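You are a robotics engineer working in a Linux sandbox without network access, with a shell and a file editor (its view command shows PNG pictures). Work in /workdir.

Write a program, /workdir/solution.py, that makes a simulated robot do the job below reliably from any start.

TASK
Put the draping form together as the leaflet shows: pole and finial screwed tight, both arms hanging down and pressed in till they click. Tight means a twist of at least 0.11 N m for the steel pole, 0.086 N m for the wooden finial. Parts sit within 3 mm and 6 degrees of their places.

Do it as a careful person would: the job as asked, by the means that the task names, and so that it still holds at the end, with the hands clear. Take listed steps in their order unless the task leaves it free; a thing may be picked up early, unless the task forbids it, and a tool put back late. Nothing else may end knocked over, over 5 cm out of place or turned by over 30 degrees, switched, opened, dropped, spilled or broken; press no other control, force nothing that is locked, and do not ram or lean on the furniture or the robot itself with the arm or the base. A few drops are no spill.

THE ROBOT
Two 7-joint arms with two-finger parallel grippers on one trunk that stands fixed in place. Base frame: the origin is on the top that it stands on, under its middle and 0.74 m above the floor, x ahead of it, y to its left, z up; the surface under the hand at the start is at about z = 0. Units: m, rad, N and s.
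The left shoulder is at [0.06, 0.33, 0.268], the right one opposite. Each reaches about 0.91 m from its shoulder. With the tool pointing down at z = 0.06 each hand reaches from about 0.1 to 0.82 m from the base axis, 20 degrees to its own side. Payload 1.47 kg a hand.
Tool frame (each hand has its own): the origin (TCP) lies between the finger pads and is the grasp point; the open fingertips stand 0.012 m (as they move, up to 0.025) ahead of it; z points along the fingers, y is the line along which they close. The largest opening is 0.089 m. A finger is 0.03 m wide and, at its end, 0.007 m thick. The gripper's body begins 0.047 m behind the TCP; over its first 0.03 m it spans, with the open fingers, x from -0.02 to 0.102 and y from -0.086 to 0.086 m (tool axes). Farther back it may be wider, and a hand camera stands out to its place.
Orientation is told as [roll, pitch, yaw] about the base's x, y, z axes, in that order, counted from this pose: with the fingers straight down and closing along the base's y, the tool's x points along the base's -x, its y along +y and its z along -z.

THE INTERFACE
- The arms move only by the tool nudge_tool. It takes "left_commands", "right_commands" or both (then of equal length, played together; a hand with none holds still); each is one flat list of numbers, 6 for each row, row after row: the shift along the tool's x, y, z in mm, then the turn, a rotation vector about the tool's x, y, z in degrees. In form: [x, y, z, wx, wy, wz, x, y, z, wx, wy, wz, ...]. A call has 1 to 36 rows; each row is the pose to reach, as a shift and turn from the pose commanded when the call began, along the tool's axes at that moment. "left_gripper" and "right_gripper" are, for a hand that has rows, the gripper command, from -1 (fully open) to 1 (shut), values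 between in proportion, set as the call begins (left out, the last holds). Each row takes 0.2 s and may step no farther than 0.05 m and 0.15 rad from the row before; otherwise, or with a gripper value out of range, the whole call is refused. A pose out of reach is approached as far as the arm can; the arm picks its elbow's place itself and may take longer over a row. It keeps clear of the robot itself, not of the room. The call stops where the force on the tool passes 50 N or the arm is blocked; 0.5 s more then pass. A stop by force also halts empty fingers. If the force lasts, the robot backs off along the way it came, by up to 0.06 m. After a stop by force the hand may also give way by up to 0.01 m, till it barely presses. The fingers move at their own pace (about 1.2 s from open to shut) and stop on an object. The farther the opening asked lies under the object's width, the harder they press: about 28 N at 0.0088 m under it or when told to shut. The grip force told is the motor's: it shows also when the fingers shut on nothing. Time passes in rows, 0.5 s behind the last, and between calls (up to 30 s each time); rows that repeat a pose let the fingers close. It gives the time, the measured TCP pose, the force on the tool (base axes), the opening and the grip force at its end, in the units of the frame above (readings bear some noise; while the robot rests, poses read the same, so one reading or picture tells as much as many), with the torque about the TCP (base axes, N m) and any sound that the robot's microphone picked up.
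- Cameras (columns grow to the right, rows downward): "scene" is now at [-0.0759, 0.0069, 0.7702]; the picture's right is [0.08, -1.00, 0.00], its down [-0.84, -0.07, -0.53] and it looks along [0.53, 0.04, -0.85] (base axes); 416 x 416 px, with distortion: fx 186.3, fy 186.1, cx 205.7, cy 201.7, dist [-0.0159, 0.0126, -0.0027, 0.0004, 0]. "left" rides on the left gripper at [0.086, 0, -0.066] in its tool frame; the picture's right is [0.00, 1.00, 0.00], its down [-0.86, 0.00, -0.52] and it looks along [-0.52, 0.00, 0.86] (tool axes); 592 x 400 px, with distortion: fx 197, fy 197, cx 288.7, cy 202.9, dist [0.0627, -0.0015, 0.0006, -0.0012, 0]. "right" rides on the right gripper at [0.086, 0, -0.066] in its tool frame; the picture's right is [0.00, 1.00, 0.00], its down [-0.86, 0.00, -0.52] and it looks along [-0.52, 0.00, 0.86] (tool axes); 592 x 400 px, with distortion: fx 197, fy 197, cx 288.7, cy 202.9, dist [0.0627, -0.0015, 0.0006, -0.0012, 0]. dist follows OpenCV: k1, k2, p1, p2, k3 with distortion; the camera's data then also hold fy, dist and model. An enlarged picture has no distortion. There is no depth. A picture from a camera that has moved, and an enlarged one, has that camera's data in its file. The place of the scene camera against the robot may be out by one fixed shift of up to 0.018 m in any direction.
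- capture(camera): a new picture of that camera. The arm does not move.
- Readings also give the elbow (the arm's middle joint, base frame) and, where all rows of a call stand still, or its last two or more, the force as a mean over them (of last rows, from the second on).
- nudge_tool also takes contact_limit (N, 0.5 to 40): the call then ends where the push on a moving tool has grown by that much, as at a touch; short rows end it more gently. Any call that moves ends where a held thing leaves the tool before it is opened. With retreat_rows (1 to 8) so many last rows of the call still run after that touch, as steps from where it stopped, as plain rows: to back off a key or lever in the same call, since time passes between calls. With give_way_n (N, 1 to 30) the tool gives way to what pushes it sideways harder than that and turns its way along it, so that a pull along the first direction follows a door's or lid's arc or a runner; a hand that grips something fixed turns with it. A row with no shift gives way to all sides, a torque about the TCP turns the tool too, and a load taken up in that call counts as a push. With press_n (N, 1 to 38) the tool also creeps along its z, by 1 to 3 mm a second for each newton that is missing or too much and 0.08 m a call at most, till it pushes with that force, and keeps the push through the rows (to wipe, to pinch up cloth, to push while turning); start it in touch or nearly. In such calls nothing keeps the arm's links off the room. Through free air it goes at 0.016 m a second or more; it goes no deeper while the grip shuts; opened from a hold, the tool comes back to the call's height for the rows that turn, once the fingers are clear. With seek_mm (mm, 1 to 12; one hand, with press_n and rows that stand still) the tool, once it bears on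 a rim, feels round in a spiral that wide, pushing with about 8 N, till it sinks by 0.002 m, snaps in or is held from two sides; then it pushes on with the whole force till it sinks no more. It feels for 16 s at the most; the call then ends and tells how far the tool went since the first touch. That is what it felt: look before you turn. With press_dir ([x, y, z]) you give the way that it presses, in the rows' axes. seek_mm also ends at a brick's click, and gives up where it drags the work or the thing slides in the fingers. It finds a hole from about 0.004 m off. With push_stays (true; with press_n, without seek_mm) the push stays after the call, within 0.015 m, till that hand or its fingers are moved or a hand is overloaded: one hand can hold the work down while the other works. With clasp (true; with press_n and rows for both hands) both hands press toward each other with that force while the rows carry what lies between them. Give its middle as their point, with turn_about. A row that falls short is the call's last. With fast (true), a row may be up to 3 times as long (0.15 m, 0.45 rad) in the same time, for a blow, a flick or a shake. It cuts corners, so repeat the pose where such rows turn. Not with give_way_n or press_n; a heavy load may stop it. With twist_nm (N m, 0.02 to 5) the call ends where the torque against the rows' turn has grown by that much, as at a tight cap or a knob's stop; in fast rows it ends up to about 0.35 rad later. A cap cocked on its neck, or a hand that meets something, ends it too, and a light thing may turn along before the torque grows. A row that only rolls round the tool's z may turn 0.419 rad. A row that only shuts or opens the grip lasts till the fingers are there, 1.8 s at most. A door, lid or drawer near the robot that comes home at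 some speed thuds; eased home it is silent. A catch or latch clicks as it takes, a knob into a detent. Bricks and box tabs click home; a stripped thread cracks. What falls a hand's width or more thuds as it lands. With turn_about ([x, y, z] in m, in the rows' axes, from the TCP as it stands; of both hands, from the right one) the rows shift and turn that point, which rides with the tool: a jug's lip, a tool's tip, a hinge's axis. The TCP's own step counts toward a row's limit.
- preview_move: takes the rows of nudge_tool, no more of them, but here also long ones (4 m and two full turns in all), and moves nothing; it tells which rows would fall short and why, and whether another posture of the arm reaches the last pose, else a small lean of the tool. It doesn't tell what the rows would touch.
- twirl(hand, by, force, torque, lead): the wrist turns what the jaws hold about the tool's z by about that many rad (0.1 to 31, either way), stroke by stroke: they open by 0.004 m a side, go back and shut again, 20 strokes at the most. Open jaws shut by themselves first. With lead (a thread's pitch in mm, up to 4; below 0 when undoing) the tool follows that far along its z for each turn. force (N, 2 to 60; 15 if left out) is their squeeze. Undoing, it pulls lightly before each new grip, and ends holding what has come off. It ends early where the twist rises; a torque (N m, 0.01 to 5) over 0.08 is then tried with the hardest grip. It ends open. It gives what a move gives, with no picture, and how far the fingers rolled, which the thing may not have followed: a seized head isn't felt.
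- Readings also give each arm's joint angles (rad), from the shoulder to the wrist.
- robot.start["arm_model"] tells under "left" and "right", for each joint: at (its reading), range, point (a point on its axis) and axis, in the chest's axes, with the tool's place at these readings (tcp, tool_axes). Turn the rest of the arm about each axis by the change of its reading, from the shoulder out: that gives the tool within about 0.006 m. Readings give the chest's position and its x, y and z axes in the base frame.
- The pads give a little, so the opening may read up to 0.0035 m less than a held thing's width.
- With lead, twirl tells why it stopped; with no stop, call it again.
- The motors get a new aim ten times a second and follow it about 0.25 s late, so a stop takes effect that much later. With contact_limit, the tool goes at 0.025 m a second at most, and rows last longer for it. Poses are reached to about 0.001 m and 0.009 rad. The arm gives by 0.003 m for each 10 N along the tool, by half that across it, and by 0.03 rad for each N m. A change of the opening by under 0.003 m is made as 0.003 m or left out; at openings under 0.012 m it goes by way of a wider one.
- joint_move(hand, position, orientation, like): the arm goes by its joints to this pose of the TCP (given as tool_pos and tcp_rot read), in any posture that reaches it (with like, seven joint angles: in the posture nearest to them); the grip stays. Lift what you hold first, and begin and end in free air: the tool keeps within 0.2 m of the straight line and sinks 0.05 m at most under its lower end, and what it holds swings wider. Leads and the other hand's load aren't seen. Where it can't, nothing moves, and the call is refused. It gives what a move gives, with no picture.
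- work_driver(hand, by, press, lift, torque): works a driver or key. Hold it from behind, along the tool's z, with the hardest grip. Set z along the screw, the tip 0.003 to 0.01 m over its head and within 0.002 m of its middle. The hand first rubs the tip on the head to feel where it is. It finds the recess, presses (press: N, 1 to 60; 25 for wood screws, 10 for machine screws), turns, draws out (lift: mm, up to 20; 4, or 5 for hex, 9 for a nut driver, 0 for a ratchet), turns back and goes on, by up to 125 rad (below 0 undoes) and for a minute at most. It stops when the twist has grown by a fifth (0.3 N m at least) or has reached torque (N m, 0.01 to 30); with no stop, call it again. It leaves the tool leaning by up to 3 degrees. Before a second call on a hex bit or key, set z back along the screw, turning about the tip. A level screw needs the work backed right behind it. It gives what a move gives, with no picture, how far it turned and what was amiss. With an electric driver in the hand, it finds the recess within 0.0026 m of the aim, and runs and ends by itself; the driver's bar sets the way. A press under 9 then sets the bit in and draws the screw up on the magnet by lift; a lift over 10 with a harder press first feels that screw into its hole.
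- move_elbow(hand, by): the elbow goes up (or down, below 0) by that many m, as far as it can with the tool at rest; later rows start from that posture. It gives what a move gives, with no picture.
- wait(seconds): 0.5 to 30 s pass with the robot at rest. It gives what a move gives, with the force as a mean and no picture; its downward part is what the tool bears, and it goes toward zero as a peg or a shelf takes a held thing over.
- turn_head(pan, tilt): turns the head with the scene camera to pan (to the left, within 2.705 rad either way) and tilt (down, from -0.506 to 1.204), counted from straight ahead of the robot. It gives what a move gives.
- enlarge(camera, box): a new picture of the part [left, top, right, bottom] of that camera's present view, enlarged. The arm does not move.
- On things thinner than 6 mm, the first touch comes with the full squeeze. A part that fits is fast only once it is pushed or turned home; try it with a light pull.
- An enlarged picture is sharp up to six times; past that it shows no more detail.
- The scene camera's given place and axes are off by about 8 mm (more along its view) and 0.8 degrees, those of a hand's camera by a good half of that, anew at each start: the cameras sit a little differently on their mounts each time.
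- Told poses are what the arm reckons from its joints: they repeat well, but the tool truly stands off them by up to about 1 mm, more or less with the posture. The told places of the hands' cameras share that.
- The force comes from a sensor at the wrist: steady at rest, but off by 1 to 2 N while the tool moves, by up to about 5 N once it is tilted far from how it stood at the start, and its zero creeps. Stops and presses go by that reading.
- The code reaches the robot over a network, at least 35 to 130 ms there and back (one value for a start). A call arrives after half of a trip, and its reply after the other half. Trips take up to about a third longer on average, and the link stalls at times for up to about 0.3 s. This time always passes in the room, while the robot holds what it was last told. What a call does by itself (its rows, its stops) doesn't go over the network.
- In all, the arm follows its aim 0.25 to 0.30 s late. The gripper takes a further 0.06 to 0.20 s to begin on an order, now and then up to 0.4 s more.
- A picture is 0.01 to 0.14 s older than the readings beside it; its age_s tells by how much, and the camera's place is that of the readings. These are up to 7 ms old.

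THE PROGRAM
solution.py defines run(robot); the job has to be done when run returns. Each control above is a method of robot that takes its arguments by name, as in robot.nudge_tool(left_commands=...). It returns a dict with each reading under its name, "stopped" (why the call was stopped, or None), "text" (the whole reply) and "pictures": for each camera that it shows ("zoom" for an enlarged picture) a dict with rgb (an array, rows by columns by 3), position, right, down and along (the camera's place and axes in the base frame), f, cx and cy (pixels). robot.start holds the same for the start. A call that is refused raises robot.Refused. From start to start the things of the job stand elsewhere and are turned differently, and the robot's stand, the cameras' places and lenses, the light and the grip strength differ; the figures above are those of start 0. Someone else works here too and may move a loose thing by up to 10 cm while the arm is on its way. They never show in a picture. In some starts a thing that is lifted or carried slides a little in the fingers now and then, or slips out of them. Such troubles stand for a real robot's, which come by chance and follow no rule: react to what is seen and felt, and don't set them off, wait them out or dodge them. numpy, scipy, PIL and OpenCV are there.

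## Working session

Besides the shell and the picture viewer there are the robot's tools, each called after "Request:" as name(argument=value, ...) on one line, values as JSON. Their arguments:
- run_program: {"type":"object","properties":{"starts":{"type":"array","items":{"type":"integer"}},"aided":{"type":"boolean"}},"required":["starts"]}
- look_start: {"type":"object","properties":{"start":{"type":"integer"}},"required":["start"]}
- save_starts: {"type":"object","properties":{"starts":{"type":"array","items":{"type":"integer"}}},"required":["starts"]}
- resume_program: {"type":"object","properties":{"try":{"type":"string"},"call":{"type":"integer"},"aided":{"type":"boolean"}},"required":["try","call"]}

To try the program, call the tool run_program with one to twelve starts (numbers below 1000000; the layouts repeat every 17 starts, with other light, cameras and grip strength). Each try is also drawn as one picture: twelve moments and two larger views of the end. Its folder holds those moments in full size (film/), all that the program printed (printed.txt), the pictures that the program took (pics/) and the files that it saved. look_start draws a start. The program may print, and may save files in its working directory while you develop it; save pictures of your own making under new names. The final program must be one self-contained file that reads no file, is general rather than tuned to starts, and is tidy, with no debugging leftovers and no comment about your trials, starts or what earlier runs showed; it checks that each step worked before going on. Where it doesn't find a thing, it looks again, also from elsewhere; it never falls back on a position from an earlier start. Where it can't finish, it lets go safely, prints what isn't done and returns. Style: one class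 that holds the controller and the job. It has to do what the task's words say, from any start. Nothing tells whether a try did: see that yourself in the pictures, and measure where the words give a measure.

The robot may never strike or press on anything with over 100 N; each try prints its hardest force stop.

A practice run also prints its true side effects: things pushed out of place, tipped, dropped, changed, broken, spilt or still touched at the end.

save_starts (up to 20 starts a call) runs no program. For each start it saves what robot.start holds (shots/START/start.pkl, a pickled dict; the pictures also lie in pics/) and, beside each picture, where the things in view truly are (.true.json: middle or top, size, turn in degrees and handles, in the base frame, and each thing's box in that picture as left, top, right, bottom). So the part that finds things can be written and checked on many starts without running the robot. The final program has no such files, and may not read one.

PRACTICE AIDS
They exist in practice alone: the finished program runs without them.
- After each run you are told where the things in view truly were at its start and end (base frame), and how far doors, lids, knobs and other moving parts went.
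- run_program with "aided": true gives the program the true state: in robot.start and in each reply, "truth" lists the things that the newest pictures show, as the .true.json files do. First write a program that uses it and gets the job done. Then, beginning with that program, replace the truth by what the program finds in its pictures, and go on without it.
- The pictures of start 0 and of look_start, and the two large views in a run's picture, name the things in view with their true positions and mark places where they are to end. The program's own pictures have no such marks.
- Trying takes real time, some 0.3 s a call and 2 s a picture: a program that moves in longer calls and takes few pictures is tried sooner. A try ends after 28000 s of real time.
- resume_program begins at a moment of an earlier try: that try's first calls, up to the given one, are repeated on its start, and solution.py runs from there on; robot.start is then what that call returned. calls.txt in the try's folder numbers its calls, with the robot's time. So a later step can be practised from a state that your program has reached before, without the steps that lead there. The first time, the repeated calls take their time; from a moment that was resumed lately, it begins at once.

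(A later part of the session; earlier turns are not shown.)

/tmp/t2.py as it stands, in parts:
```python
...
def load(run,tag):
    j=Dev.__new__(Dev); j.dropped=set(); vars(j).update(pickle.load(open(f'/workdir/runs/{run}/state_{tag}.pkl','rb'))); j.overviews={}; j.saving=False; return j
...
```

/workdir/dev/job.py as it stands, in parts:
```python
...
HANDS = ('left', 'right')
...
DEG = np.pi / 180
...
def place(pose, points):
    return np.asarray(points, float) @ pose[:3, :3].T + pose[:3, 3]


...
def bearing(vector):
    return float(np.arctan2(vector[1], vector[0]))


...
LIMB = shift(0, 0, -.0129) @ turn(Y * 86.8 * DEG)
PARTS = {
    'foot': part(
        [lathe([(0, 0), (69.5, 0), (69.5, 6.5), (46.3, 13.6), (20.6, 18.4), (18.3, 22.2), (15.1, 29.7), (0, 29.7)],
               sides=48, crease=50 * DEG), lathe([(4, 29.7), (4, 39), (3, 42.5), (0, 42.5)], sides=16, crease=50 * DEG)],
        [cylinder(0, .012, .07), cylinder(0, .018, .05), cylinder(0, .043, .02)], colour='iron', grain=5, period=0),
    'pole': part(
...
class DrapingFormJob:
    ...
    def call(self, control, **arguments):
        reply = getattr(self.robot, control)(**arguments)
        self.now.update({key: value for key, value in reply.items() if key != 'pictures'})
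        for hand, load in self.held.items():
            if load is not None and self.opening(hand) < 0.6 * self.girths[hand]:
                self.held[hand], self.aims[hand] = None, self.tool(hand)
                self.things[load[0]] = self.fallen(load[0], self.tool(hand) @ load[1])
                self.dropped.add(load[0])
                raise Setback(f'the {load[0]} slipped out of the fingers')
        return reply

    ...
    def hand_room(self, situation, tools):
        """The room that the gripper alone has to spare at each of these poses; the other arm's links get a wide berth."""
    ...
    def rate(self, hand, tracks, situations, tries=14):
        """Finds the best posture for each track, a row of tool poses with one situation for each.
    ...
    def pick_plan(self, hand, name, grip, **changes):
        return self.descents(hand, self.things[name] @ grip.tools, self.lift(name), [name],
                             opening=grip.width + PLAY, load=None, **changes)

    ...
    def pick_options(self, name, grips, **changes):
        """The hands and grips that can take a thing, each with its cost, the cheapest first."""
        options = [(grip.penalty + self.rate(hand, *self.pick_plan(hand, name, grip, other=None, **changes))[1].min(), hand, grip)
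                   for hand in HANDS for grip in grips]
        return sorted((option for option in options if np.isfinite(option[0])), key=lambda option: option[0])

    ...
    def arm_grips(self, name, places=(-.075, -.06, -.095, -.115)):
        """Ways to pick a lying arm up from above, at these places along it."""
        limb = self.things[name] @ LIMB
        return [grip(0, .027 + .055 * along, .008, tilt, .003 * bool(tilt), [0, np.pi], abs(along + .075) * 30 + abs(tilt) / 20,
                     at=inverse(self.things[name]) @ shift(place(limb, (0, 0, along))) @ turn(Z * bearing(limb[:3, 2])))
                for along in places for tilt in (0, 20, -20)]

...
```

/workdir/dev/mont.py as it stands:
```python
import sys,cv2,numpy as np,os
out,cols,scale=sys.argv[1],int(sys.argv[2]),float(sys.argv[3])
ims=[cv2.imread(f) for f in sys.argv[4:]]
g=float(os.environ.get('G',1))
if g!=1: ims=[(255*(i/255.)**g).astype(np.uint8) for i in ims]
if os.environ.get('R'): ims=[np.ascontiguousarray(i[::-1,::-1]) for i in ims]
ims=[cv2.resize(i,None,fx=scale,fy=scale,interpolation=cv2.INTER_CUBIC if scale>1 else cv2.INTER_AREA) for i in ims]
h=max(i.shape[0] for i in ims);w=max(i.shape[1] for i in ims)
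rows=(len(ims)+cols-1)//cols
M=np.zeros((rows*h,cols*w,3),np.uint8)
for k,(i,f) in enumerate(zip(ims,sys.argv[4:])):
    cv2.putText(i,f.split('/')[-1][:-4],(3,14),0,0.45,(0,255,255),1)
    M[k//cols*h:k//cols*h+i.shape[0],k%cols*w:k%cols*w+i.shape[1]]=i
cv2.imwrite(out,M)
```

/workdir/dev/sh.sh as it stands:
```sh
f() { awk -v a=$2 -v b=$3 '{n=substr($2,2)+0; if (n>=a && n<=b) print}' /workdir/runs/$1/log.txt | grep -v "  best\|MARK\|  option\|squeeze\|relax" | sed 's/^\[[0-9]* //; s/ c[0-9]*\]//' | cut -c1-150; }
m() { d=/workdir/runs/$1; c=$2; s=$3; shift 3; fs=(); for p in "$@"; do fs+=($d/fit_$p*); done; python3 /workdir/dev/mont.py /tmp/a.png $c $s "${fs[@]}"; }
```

```bash
cd /workdir; cat /tmp/t2.py | head -20; cat > /tmp/q1.py <<'E'
exec(open('/tmp/t2.py').read().split("if __name__")[0])
j=load('045_start98','setback_11_3')
for n,p in j.things.items(): print(n, None if p is None else (p[:3,3], p[:3,2], bearing(p[:3,0])/DEG))
print((j.things['arm 2']@LIMB)[:3,2], place(j.things['arm 2']@LIMB,(0,0,-.16)))
print(j.pick_options('arm 2', j.arm_grips('arm 2')))
G=j.arm_grips('arm 2',(-.075,-.06,-.095,-.115,-.045,-.03,-.015,-.135))
for k,g in enumerate(G):
    for hand in HANDS:
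        tr,si=j.pick_plan(hand,'arm 2',g,other=None)
        rooms=np.min([j.hand_room(s,tr[:,i]) for i,s in enumerate(si)],0)
        print(k,hand,rooms*1000, j.rate(hand,tr,si)[1])
E
python3 /tmp/q1.py
```

```text
exec(open('/workdir/dev/tools.py').read())
def load(run,tag):
    j=Dev.__new__(Dev); j.dropped=set(); vars(j).update(pickle.load(open(f'/workdir/runs/{run}/state_{tag}.pkl','rb'))); j.overviews={}; j.saving=False; return j
if __name__=='__main__':
  for tag in ('step1','step5','step10'):
    j=load('029_start74',tag); n='arm 2'
    print(tag,j.awkward(n),[(round(c,1),h,round(g.penalty,1)) for c,h,g in j.pick_options(n,j.grips(n))][:8])
foot (array([0.205 , 0.0637, 0.0001]), array([0., 0., 1.]), 0.0)
leaflet (array([0.6795, 0.1518, 0.0001]), array([0., 0., 1.]), -113.72116808724616)
torso (array([0.2068, 0.0637, 0.1712]), array([-0.0247,  0.0255,  0.9994]), 125.91855984104693)
block (array([ 0.2583,  0.2798, -0.0001]), array([0., 0., 1.]), 55.44167991418835)
pole (array([0.205 , 0.0637, 0.0301]), array([0., 0., 1.]), 14.79737232556625)
cage (array([0.205 , 0.0637, 0.0924]), array([0., 0., 1.]), -25.09903313291053)
ring (array([0.205 , 0.0637, 0.0451]), array([0., 0., 1.]), 29.80874882781767)
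finial (array([0.2005, 0.0701, 0.4253]), array([-0.0247,  0.0255,  0.9994]), -39.57302460524323)
plate (array([0.2007, 0.0699, 0.4163]), array([-0.0247,  0.0255,  0.9994]), -54.70197112184497)
arm 1 (array([0.1647, 0.1202, 0.3548]), array([ 0.5863, -0.8094,  0.0352]), 134.0982063440921)
arm 2 (array([0.4824, 0.001 , 0.0248]), array([-0.4689,  0.1864,  0.8633]), -113.68028217769039)
[-0.4271 -0.9038  0.0277] [0.5568 0.1432 0.0092]
[]
0 left [-20.9647 -20.9647] [inf inf]
0 right [-20.9647 -20.9647] [inf inf]
1 left [-21.5091 -22.0781] [inf inf]
1 right [-21.5091 -22.0781] [inf inf]
2 left [-22.0781 -21.5091] [inf inf]
2 right [-22.0781 -21.5091] [inf inf]
3 left [-20.7344 -20.7344] [inf inf]
3 right [-20.7344 -20.7344] [inf inf]
4 left [-21.2798 -21.7227] [inf inf]
4 right [-21.2798 -21.7227] [inf inf]
5 left [-21.7227 -21.2798] [inf inf]
5 right [-21.7227 -21.2798] [inf inf]
6 left [-21.2718 -21.2718] [inf inf]
6 right [-21.2718 -21.2718] [inf inf]
7 left [-21.8148 -22.5543] [inf inf]
7 right [-21.8148 -22.5543] [inf inf]
8 left [-22.5543 -21.8148] [inf inf]
8 right [-22.5543 -21.8148] [inf inf]
9 left [-21.5788 -21.5788] [inf inf]
9 right [-21.5788 -21.5788] [inf inf]
10 left [-22.1204 -23.0329] [inf inf]
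10 right [-22.1204 -23.0329] [inf inf]
11 left [-23.0329 -22.1204] [inf inf]
11 right [-23.0329 -22.1204] [inf inf]
12 left [-20.5041 -20.5041] [inf inf]
12 right [-20.5041 -20.5041] [inf inf]
13 left [-21.0503 -21.3687] [inf inf]
13 right [-21.0503 -21.3687] [inf inf]
14 left [-21.3687 -21.0503] [inf inf]
14 right [-21.3687 -21.0503] [inf inf]
15 left [-20.2736 -20.2736] [inf inf]
15 right [-20.2736 -20.2736] [inf inf]
16 left [-20.8209 -21.04  ] [inf inf]
16 right [-20.8209 -21.04  ] [inf inf]
17 left [-21.04   -20.8209] [inf inf]
17 right [-21.04   -20.8209] [inf inf]
18 left [-20.043 -20.043] [inf inf]
18 right [-20.043 -20.043] [inf inf]
19 left [-18.2126 -20.8112] [inf inf]
19 right [-18.2126 -20.8112] [inf inf]
20 left [-20.8112 -18.2126] [inf inf]
20 right [-20.8112 -18.2126] [inf inf]
21 left [-21.8857 -21.8857] [inf inf]
21 right [-21.8857 -21.8857] [inf inf]
22 left [-22.4821 -23.5141] [inf inf]
22 right [-22.4821 -23.5141] [inf inf]
23 left [-23.5141 -22.4821] [inf inf]
23 right [-23.5141 -22.4821] [inf inf]
```

```bash
cd /workdir; source dev/sh.sh; ls runs/045_start98/film; m 045_start98 2 0.8 1018_286_0 1022_287_s 1026_288_s 1026_297_b
```

```text
00_0s.png
01_86s.png
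02_209s.png
03_484s.png
04_718s.png
05_877s.png
06_1281s.png
07_1587s.png
08_1797s.png
09_1881s.png
10_1948s.png
11_2033s.png
```

View /tmp/a.png

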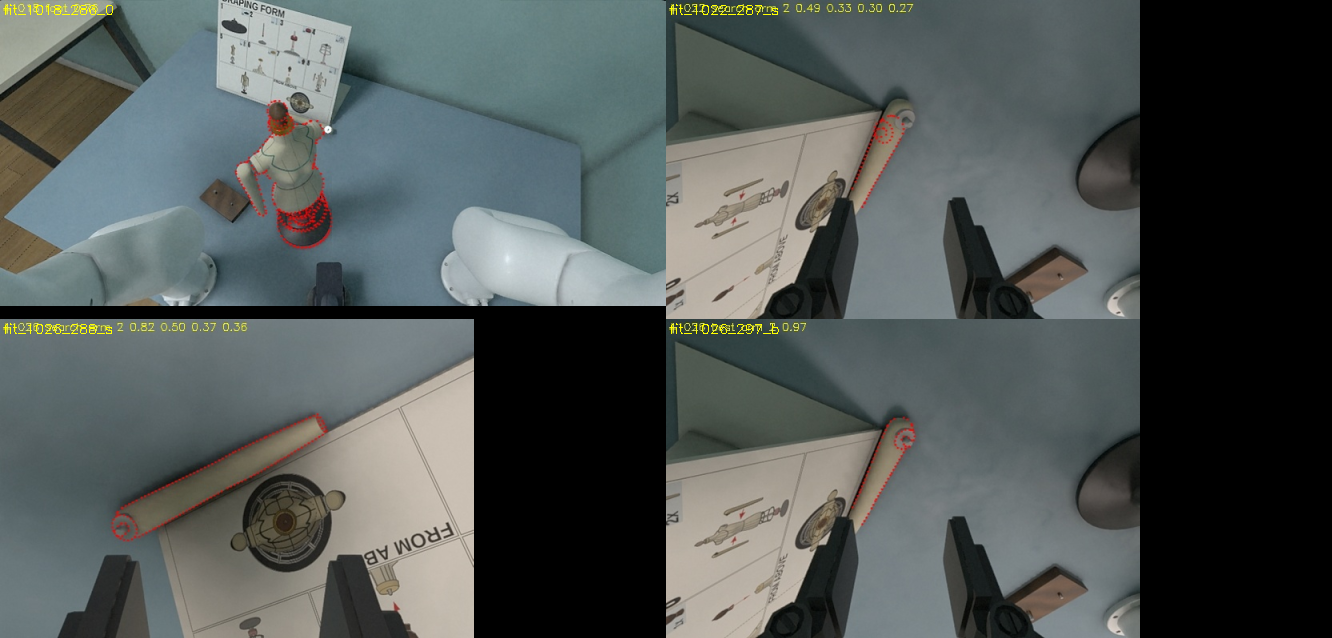

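```bash
cd /workdir; for r in runs/0[2-4]*; do [ -f $r/log.txt ] && grep -h "slipped" $r/log.txt | sed "s/^/$(basename $r) /" | sed 's/ c[0-9]*\]//; s/SETBACK//; s/slipped out of the fingers//' | cut -c1-90; done | awk '{print}' | tail -70; grep -h "closed torso\|lowered torso" runs/045_start100/log.txt | head; grep "MARK setback_11" runs/045_start98/log.txt | head -5; grep "MARK setback_7" runs/045_start99/log.txt | head -3
```

```text
025_start35 [210 #143  screwing the pole on the pole 
026_start51 [419 #242  the cage the cage 
026_start53 [176 #115  screwing the pole on the pole 
026_start59 [739 #508  the finial the finial 
026_start62     raise Setback(f'the {load[0]} ')
026_start62 <run_path>.Setback: the cage 
027_start54 [230 #151  making room the plate 
027_start54 [278 #184  making room the plate 
027_start54 [331 #218  making room the plate 
027_start54 [676 #430  the cage the cage 
027_start63 [499 #292  the pincushion the ring 
027_start63 [819 #525  the neck plate the plate 
028_start70 [1137 #613  the first arm the arm 1 
029_start72 [665 #430  the neck plate the plate 
029_start72 [712 #463  the neck plate the plate 
032_start72 [838 #583  the neck plate the plate 
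033_start0 [454 #269  the pincushion the ring 
033_start0 [605 #372  the cage the cage 
033_start0 [767 #479  the neck plate the plate 
033_start3 [292 #200  screwing the pole on the pole 
033_start3 [632 #380  the pincushion the ring 
033_start3 [823 #511  the cage the cage 
034_start81 [493 #321  making room the finial 
034_start81 [724 #505  making room the finial 
034_start82 [411 #257  the cage the cage 
034_start86 [931 #612  the neck plate the plate 
034_start86 [1132 #772  the neck plate the plate 
034_start86 [1174 #800  the neck plate the plate 
034_start91 [431 #270  the pincushion the ring 
034_start91 [532 #349  the cage the cage 
037_start88 [680 #416  the torso the torso 
037_start88 [710 #438  the torso the torso 
037_start88 [806 #511  the neck plate the plate 
037_start89 [1015 #548  the first arm the arm 1 
041_start87 [671 #439  the neck plate the plate 
041_start95 [898 #534  the finial the finial 
041_start95 [1002 #619  the finial the finial 
045_start98 [1289 #687  the first arm the arm 1 
045_start98 [1792 #1012  the second arm the arm 2 
045_start99 [687 #388  the torso the torso 
[753 #458 c94] closed torso 0.0376 27.9 [-0.1 0.2 -0.7]
[777 #478 c99] lowered torso False 49.06 [-0.6 0.3 -0.1] [0 0] [0.1479 0.6794]
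[780 #479 c99] lowered torso False 28.56 [-0.1 0 0.1] [0 0] [-0.2521 0.1794]
[782 #480 c99] lowered torso False 8.864 [0 0.6 -0.1] [0 0] [0.2479 0.1794]
[784 #481 c99] lowered torso True 1.064 [-0.80 0.00 5.70] [0 0] [0.3474 0.1763]
[1695 #938 c265] MARK setback_11_0
[1780 #1007 c278] MARK setback_11_1
[1792 #1012 c279] MARK setback_11_2
[1810 #1026 c283] MARK setback_11_3
[1832 #1042 c287] MARK setback_11_4
[687 #388 c82] MARK setback_7_0
[714 #407 c100] MARK setback_7_1
[774 #446 c122] MARK setback_7_2
```

```bash
cd /workdir; sed -n 1,329p src/30_vision.py | grep -n "def \|\"\"\"" | cut -c1-190; python3 - <<'E'
exec(open('/workdir/dev/tools.py').read())
from scipy.spatial import ConvexHull
for name,com in (('torso',(0,0,.115)),('cage',(0,0,.045))):
    P=PARTS[name].points; H=ConvexHull(P); com=np.array(com)
    out=[]
    for eq,s in zip(H.equations,H.simplices):
        n=eq[:3]; d=-(eq[3]+n@com); q=com+d*n
        A=P[s]; w=np.linalg.lstsq(np.vstack([A.T,np.ones(3)]),np.r_[q,1],rcond=None)[0]
        if (w>-1e-6).all(): out.append((round(d*1000,1),tuple(np.round(-n,3))))
    print(name,sorted(set(out))[:14])
E
```

```text
3:    def view_of(self, camera, picture):
4:        """A picture without distortion, with the camera's pose and the state of both hands."""
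15:    def robot_balls(self, camera):
16:        """Centres and radii of the balls round as much of the robot as can block this camera's view."""
21:    def capture(self, camera):
25:    def eye(self, view):
29:    def pixels(lens, points):
30:        """Where points given in the camera's frame appear."""
33:    def zoom(self, camera, points, margin=0.008):
34:        """An enlarged picture that holds these points."""
47:    def panorama(self, camera, points, scale):
48:        """A picture that holds these points, enlarged by the scale and pieced together from as many tiles as that takes."""
71:    def hidden(points, triangles, slack=0.8 * MM):
72:        """Which points, given in the camera's frame, lie behind one of the triangles."""
81:    def behind_robot(self, view, points):
82:        """Which points, given in the camera's frame, lie behind the robot's arms."""
88:    def outline(self, view, skin, pose, screens=(), spacing=5):
89:        """Points along the visible edges of a skin whose pose is given in the camera's frame.
91:        Gives the edge and the share along it for each point, and the edge's normal in the picture."""
112:    def slopes(view, blur):
113:        """The picture's colour gradients at one scale."""
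120:    def contrast(self, view, spots, normals, blur):
121:        """How sharply the colour changes along the normals at these places (points by tries by 2)."""
126:    def find_edges(self, view, spots, normals, reach):
127:        """For each place, the way along its normal to the best edge within reach, and that edge's weight."""
138:    def screens(self, view, without=()):
139:        """Triangles, in the camera's frame, of both grippers and of all known things but those named."""
154:    def guess(self, name, pose, spread, hand=None, pivot=None):
155:        """A thing to be fitted. Its pose is in the base frame, or in the tool frame of the hand that holds it.
157:        The spread tells how far it may be off: along the pivot's axes in mm, and about them in degrees."""
163:    def joint_guess(self, things, spread):
164:        """Several things, given with their poses, to be fitted as one; the guess has the pose of the first."""
171:    def fit(self, views, guesses, reaches=(14, 8, 4, 2.5), camera=None):
172:        """Moves the guesses, and the named camera on its mount, until their outlines lie on the pictures' edges.
175:        worst is that share in the picture that agrees least."""
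182:        def unpack(state):
191:        def misses(state):
228:    def best_fit(self, views, guesses, reaches=(20, 14, 8, 4, 2.5)):
229:        """Fits rival guesses one by one and gives the one that the most edges speak for."""
235:    def support(guess):
238:    def best_roll(self, views, guess, lead):
239:        """A fitted guess for an arm, or one rolled about its limb if that has this lead in support."""
246:    def polish(self, views, guess):
247:        """Fits a guess closely. An arm looks much the same on whichever side it lies, and the torso from the back
248:        much as from the front, so all of these are tried."""
260:    def lookouts(target, distances, elevations, azimuths, rolls=(0, np.pi)):
261:        """Tool poses from which the hand's camera faces the target."""
271:    def obstruction(self, hand, tools, target, radius, ignoring=()):
272:        """For each tool pose, how much stands between the hand's camera and a ball round the target."""
283:    def move_camera(self, hand, target, radius, lookouts, ignoring, penalties=0):
284:        """Takes the hand's camera to the best of the lookouts; tells whether any was within reach."""
292:    def look_at(self, hand, target, radius, *choices):
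293:        """The hand's picture of a target from the best of some lookouts, or None."""
296:    def look_from_near(self, target, size, margin, ignoring, across=None, elevations=(45, 60, 75)):
297:        """A free hand's picture of a target, or None; with across, from about a quarter turn round from that view."""
311:    def calibrate(self, hand):
312:        """Finds how the hand's camera really sits on its mount, from pictures of the foot all round."""
torso [(np.float64(36.5), (np.float64(-0.057), np.float64(-0.997), np.float64(-0.043))), (np.float64(36.5), (np.float64(0.057), np.float64(-0.997), np.float64(-0.043))), (np.float64(43.3), (np.float64(0.0), np.float64(1.0), np.float64(0.027))), (np.float64(47.5), (np.float64(-0.576), np.float64(0.818), np.float64(0.007))), (np.float64(47.5), (np.float64(0.576), np.float64(0.818), np.float64(0.007))), (np.float64(61.6), (np.float64(-0.999), np.float64(-0.005), np.float64(0.041))), (np.float64(61.6), (np.float64(-0.999), np.float64(0.005), np.float64(0.041))), (np.float64(61.6), (np.float64(0.999), np.float64(-0.005), np.float64(0.041))), (np.float64(61.6), (np.float64(0.999), np.float64(0.005), np.float64(0.041))), (np.float64(61.8), (np.float64(-0.991), np.float64(-0.126), np.float64(0.049))), (np.float64(61.8), (np.float64(-0.991), np.float64(0.126), np.float64(0.049))), (np.float64(61.8), (np.float64(0.991), np.float64(-0.126), np.float64(0.049))), (np.float64(61.8), (np.float64(0.991), np.float64(0.126), np.float64(0.049))), (np.float64(115.0), (np.float64(0.0), np.float64(0.0), np.float64(1.0)))]
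cage [(np.float64(33.0), (np.float64(-0.0), np.float64(-0.0), np.float64(-1.0))), (np.float64(34.8), (np.float64(-0.466), np.float64(-0.06), np.float64(-0.883))), (np.float64(34.8), (np.float64(-0.466), np.float64(0.06), np.float64(-0.883))), (np.float64(34.8), (np.float64(-0.452), np.float64(-0.136), np.float64(-0.882))), (np.float64(34.8), (np.float64(-0.452), np.float64(0.136), np.float64(-0.882))), (np.float64(34.8), (np.float64(-0.435), np.float64(0.174), np.float64(-0.884))), (np.float64(34.8), (np.float64(-0.432), np.float64(-0.179), np.float64(-0.884))), (np.float64(34.8), (np.float64(-0.415), np.float64(-0.225), np.float64(-0.882))), (np.float64(34.8), (np.float64(-0.415), np.float64(0.225), np.float64(-0.882))), (np.float64(34.8), (np.float64(-0.379), np.float64(-0.277), np.float64(-0.883))), (np.float64(34.8), (np.float64(-0.374), np.float64(0.284), np.float64(-0.883))), (np.float64(34.8), (np.float64(-0.284), np.float64(-0.374), np.float64(-0.883))), (np.float64(34.8), (np.float64(-0.284), np.float64(0.374), np.float64(-0.883))), (np.float64(34.8), (np.float64(-0.225), np.float64(-0.415), np.float64(-0.882)))]
```

```bash
cd /workdir; sed -n 150,170p src/30_vision.py; sed -n 228,310p src/30_vision.py; cat dev/ed.py; source dev/sh.sh; f 045_start99 380 450 | head -40
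```

```text
                    ((-15, half * 0.4, -60), (15, half + 30, tip - 40)))]
            triangles.append(place(inward @ view.tools[hand], joined(*skins).triangles))
        return triangles

    def guess(self, name, pose, spread, hand=None, pivot=None):
        """A thing to be fitted. Its pose is in the base frame, or in the tool frame of the hand that holds it.

        The spread tells how far it may be off: along the pivot's axes in mm, and about them in degrees."""
        kind = self.kind(name)
        return SimpleNamespace(names=[name], skin=kind.skin, pose=pose, hand=hand, score=0.0, worst=0.0, count=0,
                               credit=1.0, spread=np.array(spread) * np.repeat((MM, DEG), 3),
                               pivot=shift(place(pose, kind.middle)) if pivot is None else pivot)

    def joint_guess(self, things, spread):
        """Several things, given with their poses, to be fitted as one; the guess has the pose of the first."""
        name, pose = next(iter(things.items()))
        guess = self.guess(name, pose, spread)
        guess.names = list(things)
        guess.skin = joined(*[moved(self.kind(name).skin, inverse(pose) @ things[name]) for name in things])
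        return guess

    def best_fit(self, views, guesses, reaches=(20, 14, 8, 4, 2.5)):
        """Fits rival guesses one by one and gives the one that the most edges speak for."""
        for guess in guesses:
            self.fit(views, [guess], reaches)
        return max(guesses, key=self.support)

    @staticmethod
    def support(guess):
        return guess.credit * guess.count * (guess.score - 0.35)

    def best_roll(self, views, guess, lead):
        """A fitted guess for an arm, or one rolled about its limb if that has this lead in support."""
        limbs = [guess.pose @ LIMB @ turn(Z * angle) for angle in np.arange(0, 360, 6) * DEG]
        rival = self.best_fit(views, [self.guess(guess.names[0], limb @ inverse(LIMB), (1, 1, 1, .5, .5, 4), guess.hand, limb)
                                      for limb in limbs], (14, 8, 4, 2.5))
        self.note('roll', self.support(guess), self.support(rival), rotation_vector(inverse(guess.pose @ LIMB) @ rival.pose @ LIMB) / DEG)
        return rival if self.support(rival) > self.support(guess) + lead else guess

    def polish(self, views, guess):
        """Fits a guess closely. An arm looks much the same on whichever side it lies, and the torso from the back
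        much as from the front, so all of these are tried."""
        turns = [(turn(Z * angle), 1) for angle in (0, np.pi)[:1 + (guess.names[0] == 'torso')]]
        if guess.names[0].startswith('arm'):
            roll = bearing((guess.pose @ LIMB)[2, :2] * (-1, 1))
            turns = [(LIMB @ turn(Z * (side * DEG - roll)) @ inverse(LIMB), 1 if abs(side) < 90 else 0.87)
                     for side in (-90, -40, -25, 25, 40, 90)]
        rivals = [SimpleNamespace(**{**vars(guess), 'pose': guess.pose @ change, 'credit': credit}) for change, credit in turns]
        return self.best_fit(views, rivals, (30, 20, 14, 8, 4, 2.5))

    # ---- Looking ----

    @staticmethod
    def lookouts(target, distances, elevations, azimuths, rolls=(0, np.pi)):
        """Tool poses from which the hand's camera faces the target."""
        poses = []
        for distance in distances:
            for elevation in elevations:
                for azimuth in azimuths:
                    along = heading(azimuth) * np.cos(elevation) - Z * np.sin(elevation)
                    camera = frame(target - distance * along, along, heading(azimuth) * np.sin(elevation) + Z * np.cos(elevation))
                    poses += [camera @ turn(Z * roll) @ inverse(HAND_CAMERA) for roll in rolls]
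        return np.array(poses)

    def obstruction(self, hand, tools, target, radius, ignoring=()):
        """For each tool pose, how much stands between the hand's camera and a ball round the target."""
        eyes = (tools @ HAND_CAMERA)[:, :3, 3]
        shares = np.linspace(0.05, 0.97, 20)
        points = eyes[:, None] + shares[:, None] * (target - eyes)[:, None]
        scenery = self.scenery()
        clear = self.distances(points, scenery)[:, :, ~np.isin(scenery.names, ('table', 'unseen', *ignoring))].min(axis=2)
        balls = self.hand_balls(self.opening(OTHER[hand]))[0]
        centres, radii, _ = self.arm_balls(OTHER[hand], self.joints(OTHER[hand])[None], balls)
        clear = np.minimum(clear, (self.gaps(points, centres[0]) - radii).min(axis=2))
        return np.where(clear.min(axis=1) > 0, np.maximum(1 - clear / (radius * shares), 0).sum(axis=1), np.inf)

    def move_camera(self, hand, target, radius, lookouts, ignoring, penalties=0):
        """Takes the hand's camera to the best of the lookouts; tells whether any was within reach."""
        penalties = penalties + 8 * self.obstruction(hand, lookouts, target, min(radius / 2, 0.03), ignoring)
        lookouts, penalties = lookouts[np.isfinite(penalties)], penalties[np.isfinite(penalties)]
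        if not len(lookouts) or self.go_to_best(hand, lookouts[:, None], [self.situation(hand)], penalties) is None:
            return False
        self.rest(hand)
        return True

    def look_at(self, hand, target, radius, *choices):
        """The hand's picture of a target from the best of some lookouts, or None."""
        return self.zoom(hand, target, radius) if self.move_camera(hand, target, radius, *choices) else None

    def look_from_near(self, target, size, margin, ignoring, across=None, elevations=(45, 60, 75)):
        """A free hand's picture of a target, or None; with across, from about a quarter turn round from that view."""
        lookouts = self.lookouts(target, (size + 0.17, size + 0.25, size + 0.36), np.array(elevations) * DEG, AROUND)
        eyes = lookouts @ HAND_CAMERA
        penalties = 8 * np.linalg.norm(eyes[:, :3, 3] - target, axis=1)
        if across is not None:
            penalties += 8 * (eyes[:, :3, 2] @ across.told[:3, 2]) ** 2
        for hand in sorted(HANDS, key=lambda hand: np.linalg.norm(self.arms[hand].points[0] - target)):
            if self.held[hand] is None:
                self.park(OTHER[hand])
                view = self.look_at(hand, target, size + margin, lookouts, ignoring, penalties)
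                if view is not None:
                    return view
        return None

def sub(path, old, new, count=1):
    path='/workdir/src/'+path if '/' not in path else path
    s=open(path).read()
    assert old in s, (path, old)
    open(path,'w').write(s.replace(old,new) if count==0 else s.replace(old,new,count))
def cut(path, start, end, new):
    path='/workdir/src/'+path if '/' not in path else path
    s=open(path).read()
    a=s.index(start); b=s.index(end,a) if end else len(s)
    open(path,'w').write(s[:a]+new+s[b:])
#381 close look torso 0.7459 0.7459 297 [0.1949 0.0191 0.0156]
#383 close look torso 0.7954 0.7449 606 [-0.0488 0.0381 -0.0033]
#386 closed torso 0.0353 27.4 [-0.3 0.5 -0.2]
#388 load torso 0.7766 267 [0.5781 0.1997 0.3063] [-0.1648 0.3009 -0.0147]
#388 SETBACK the torso the torso slipped out of the fingers
#393 refresh 0.8003 256 [2.07 -0.27 0.02] []
#400 inspected torso [0.3159 0.244 0.2337 0.2861 0] 0.2932 [0.4786 -0.0047 0.0122] [-0.1069 0.0201 0.9941]
#407 caught torso 0.1525 256 0.03712 [0.3565 -0.0863 0.1736] [-0.0132 -0.0048 0.9999]
#407 caught torso 0.2323 256 0.02585 [0.3098 -0.0464 0.1867] [0.3608 -0.3131 0.8785]
#407 SETBACK the torso the torso was not found
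#412 refresh 0.8188 257 [2.20 -0.14 0.02] ['torso']
#421   located scene torso 0.2342 [0.3774 -0.0032 0]
#424   located left torso 0.2824 [0.4214 0.1165 -0]
#431   located left torso 0.3399 [0.4776 0.0042 0]
#436   located right torso 0.1876 [0.4233 -0.086 0]
#439   located right torso 0.1901 [0.48 -0.0385 0]
#446 caught torso 0.1159 269 0.02671 [0.3541 -0.0876 0.1708] [0.0165 0.018 0.9997]
#446 caught torso 0.08795 249 0.03684 [0.3578 -0.1492 0.1898] [0.0046 0.4982 0.8671]
#446 SETBACK the torso the torso was not found
```

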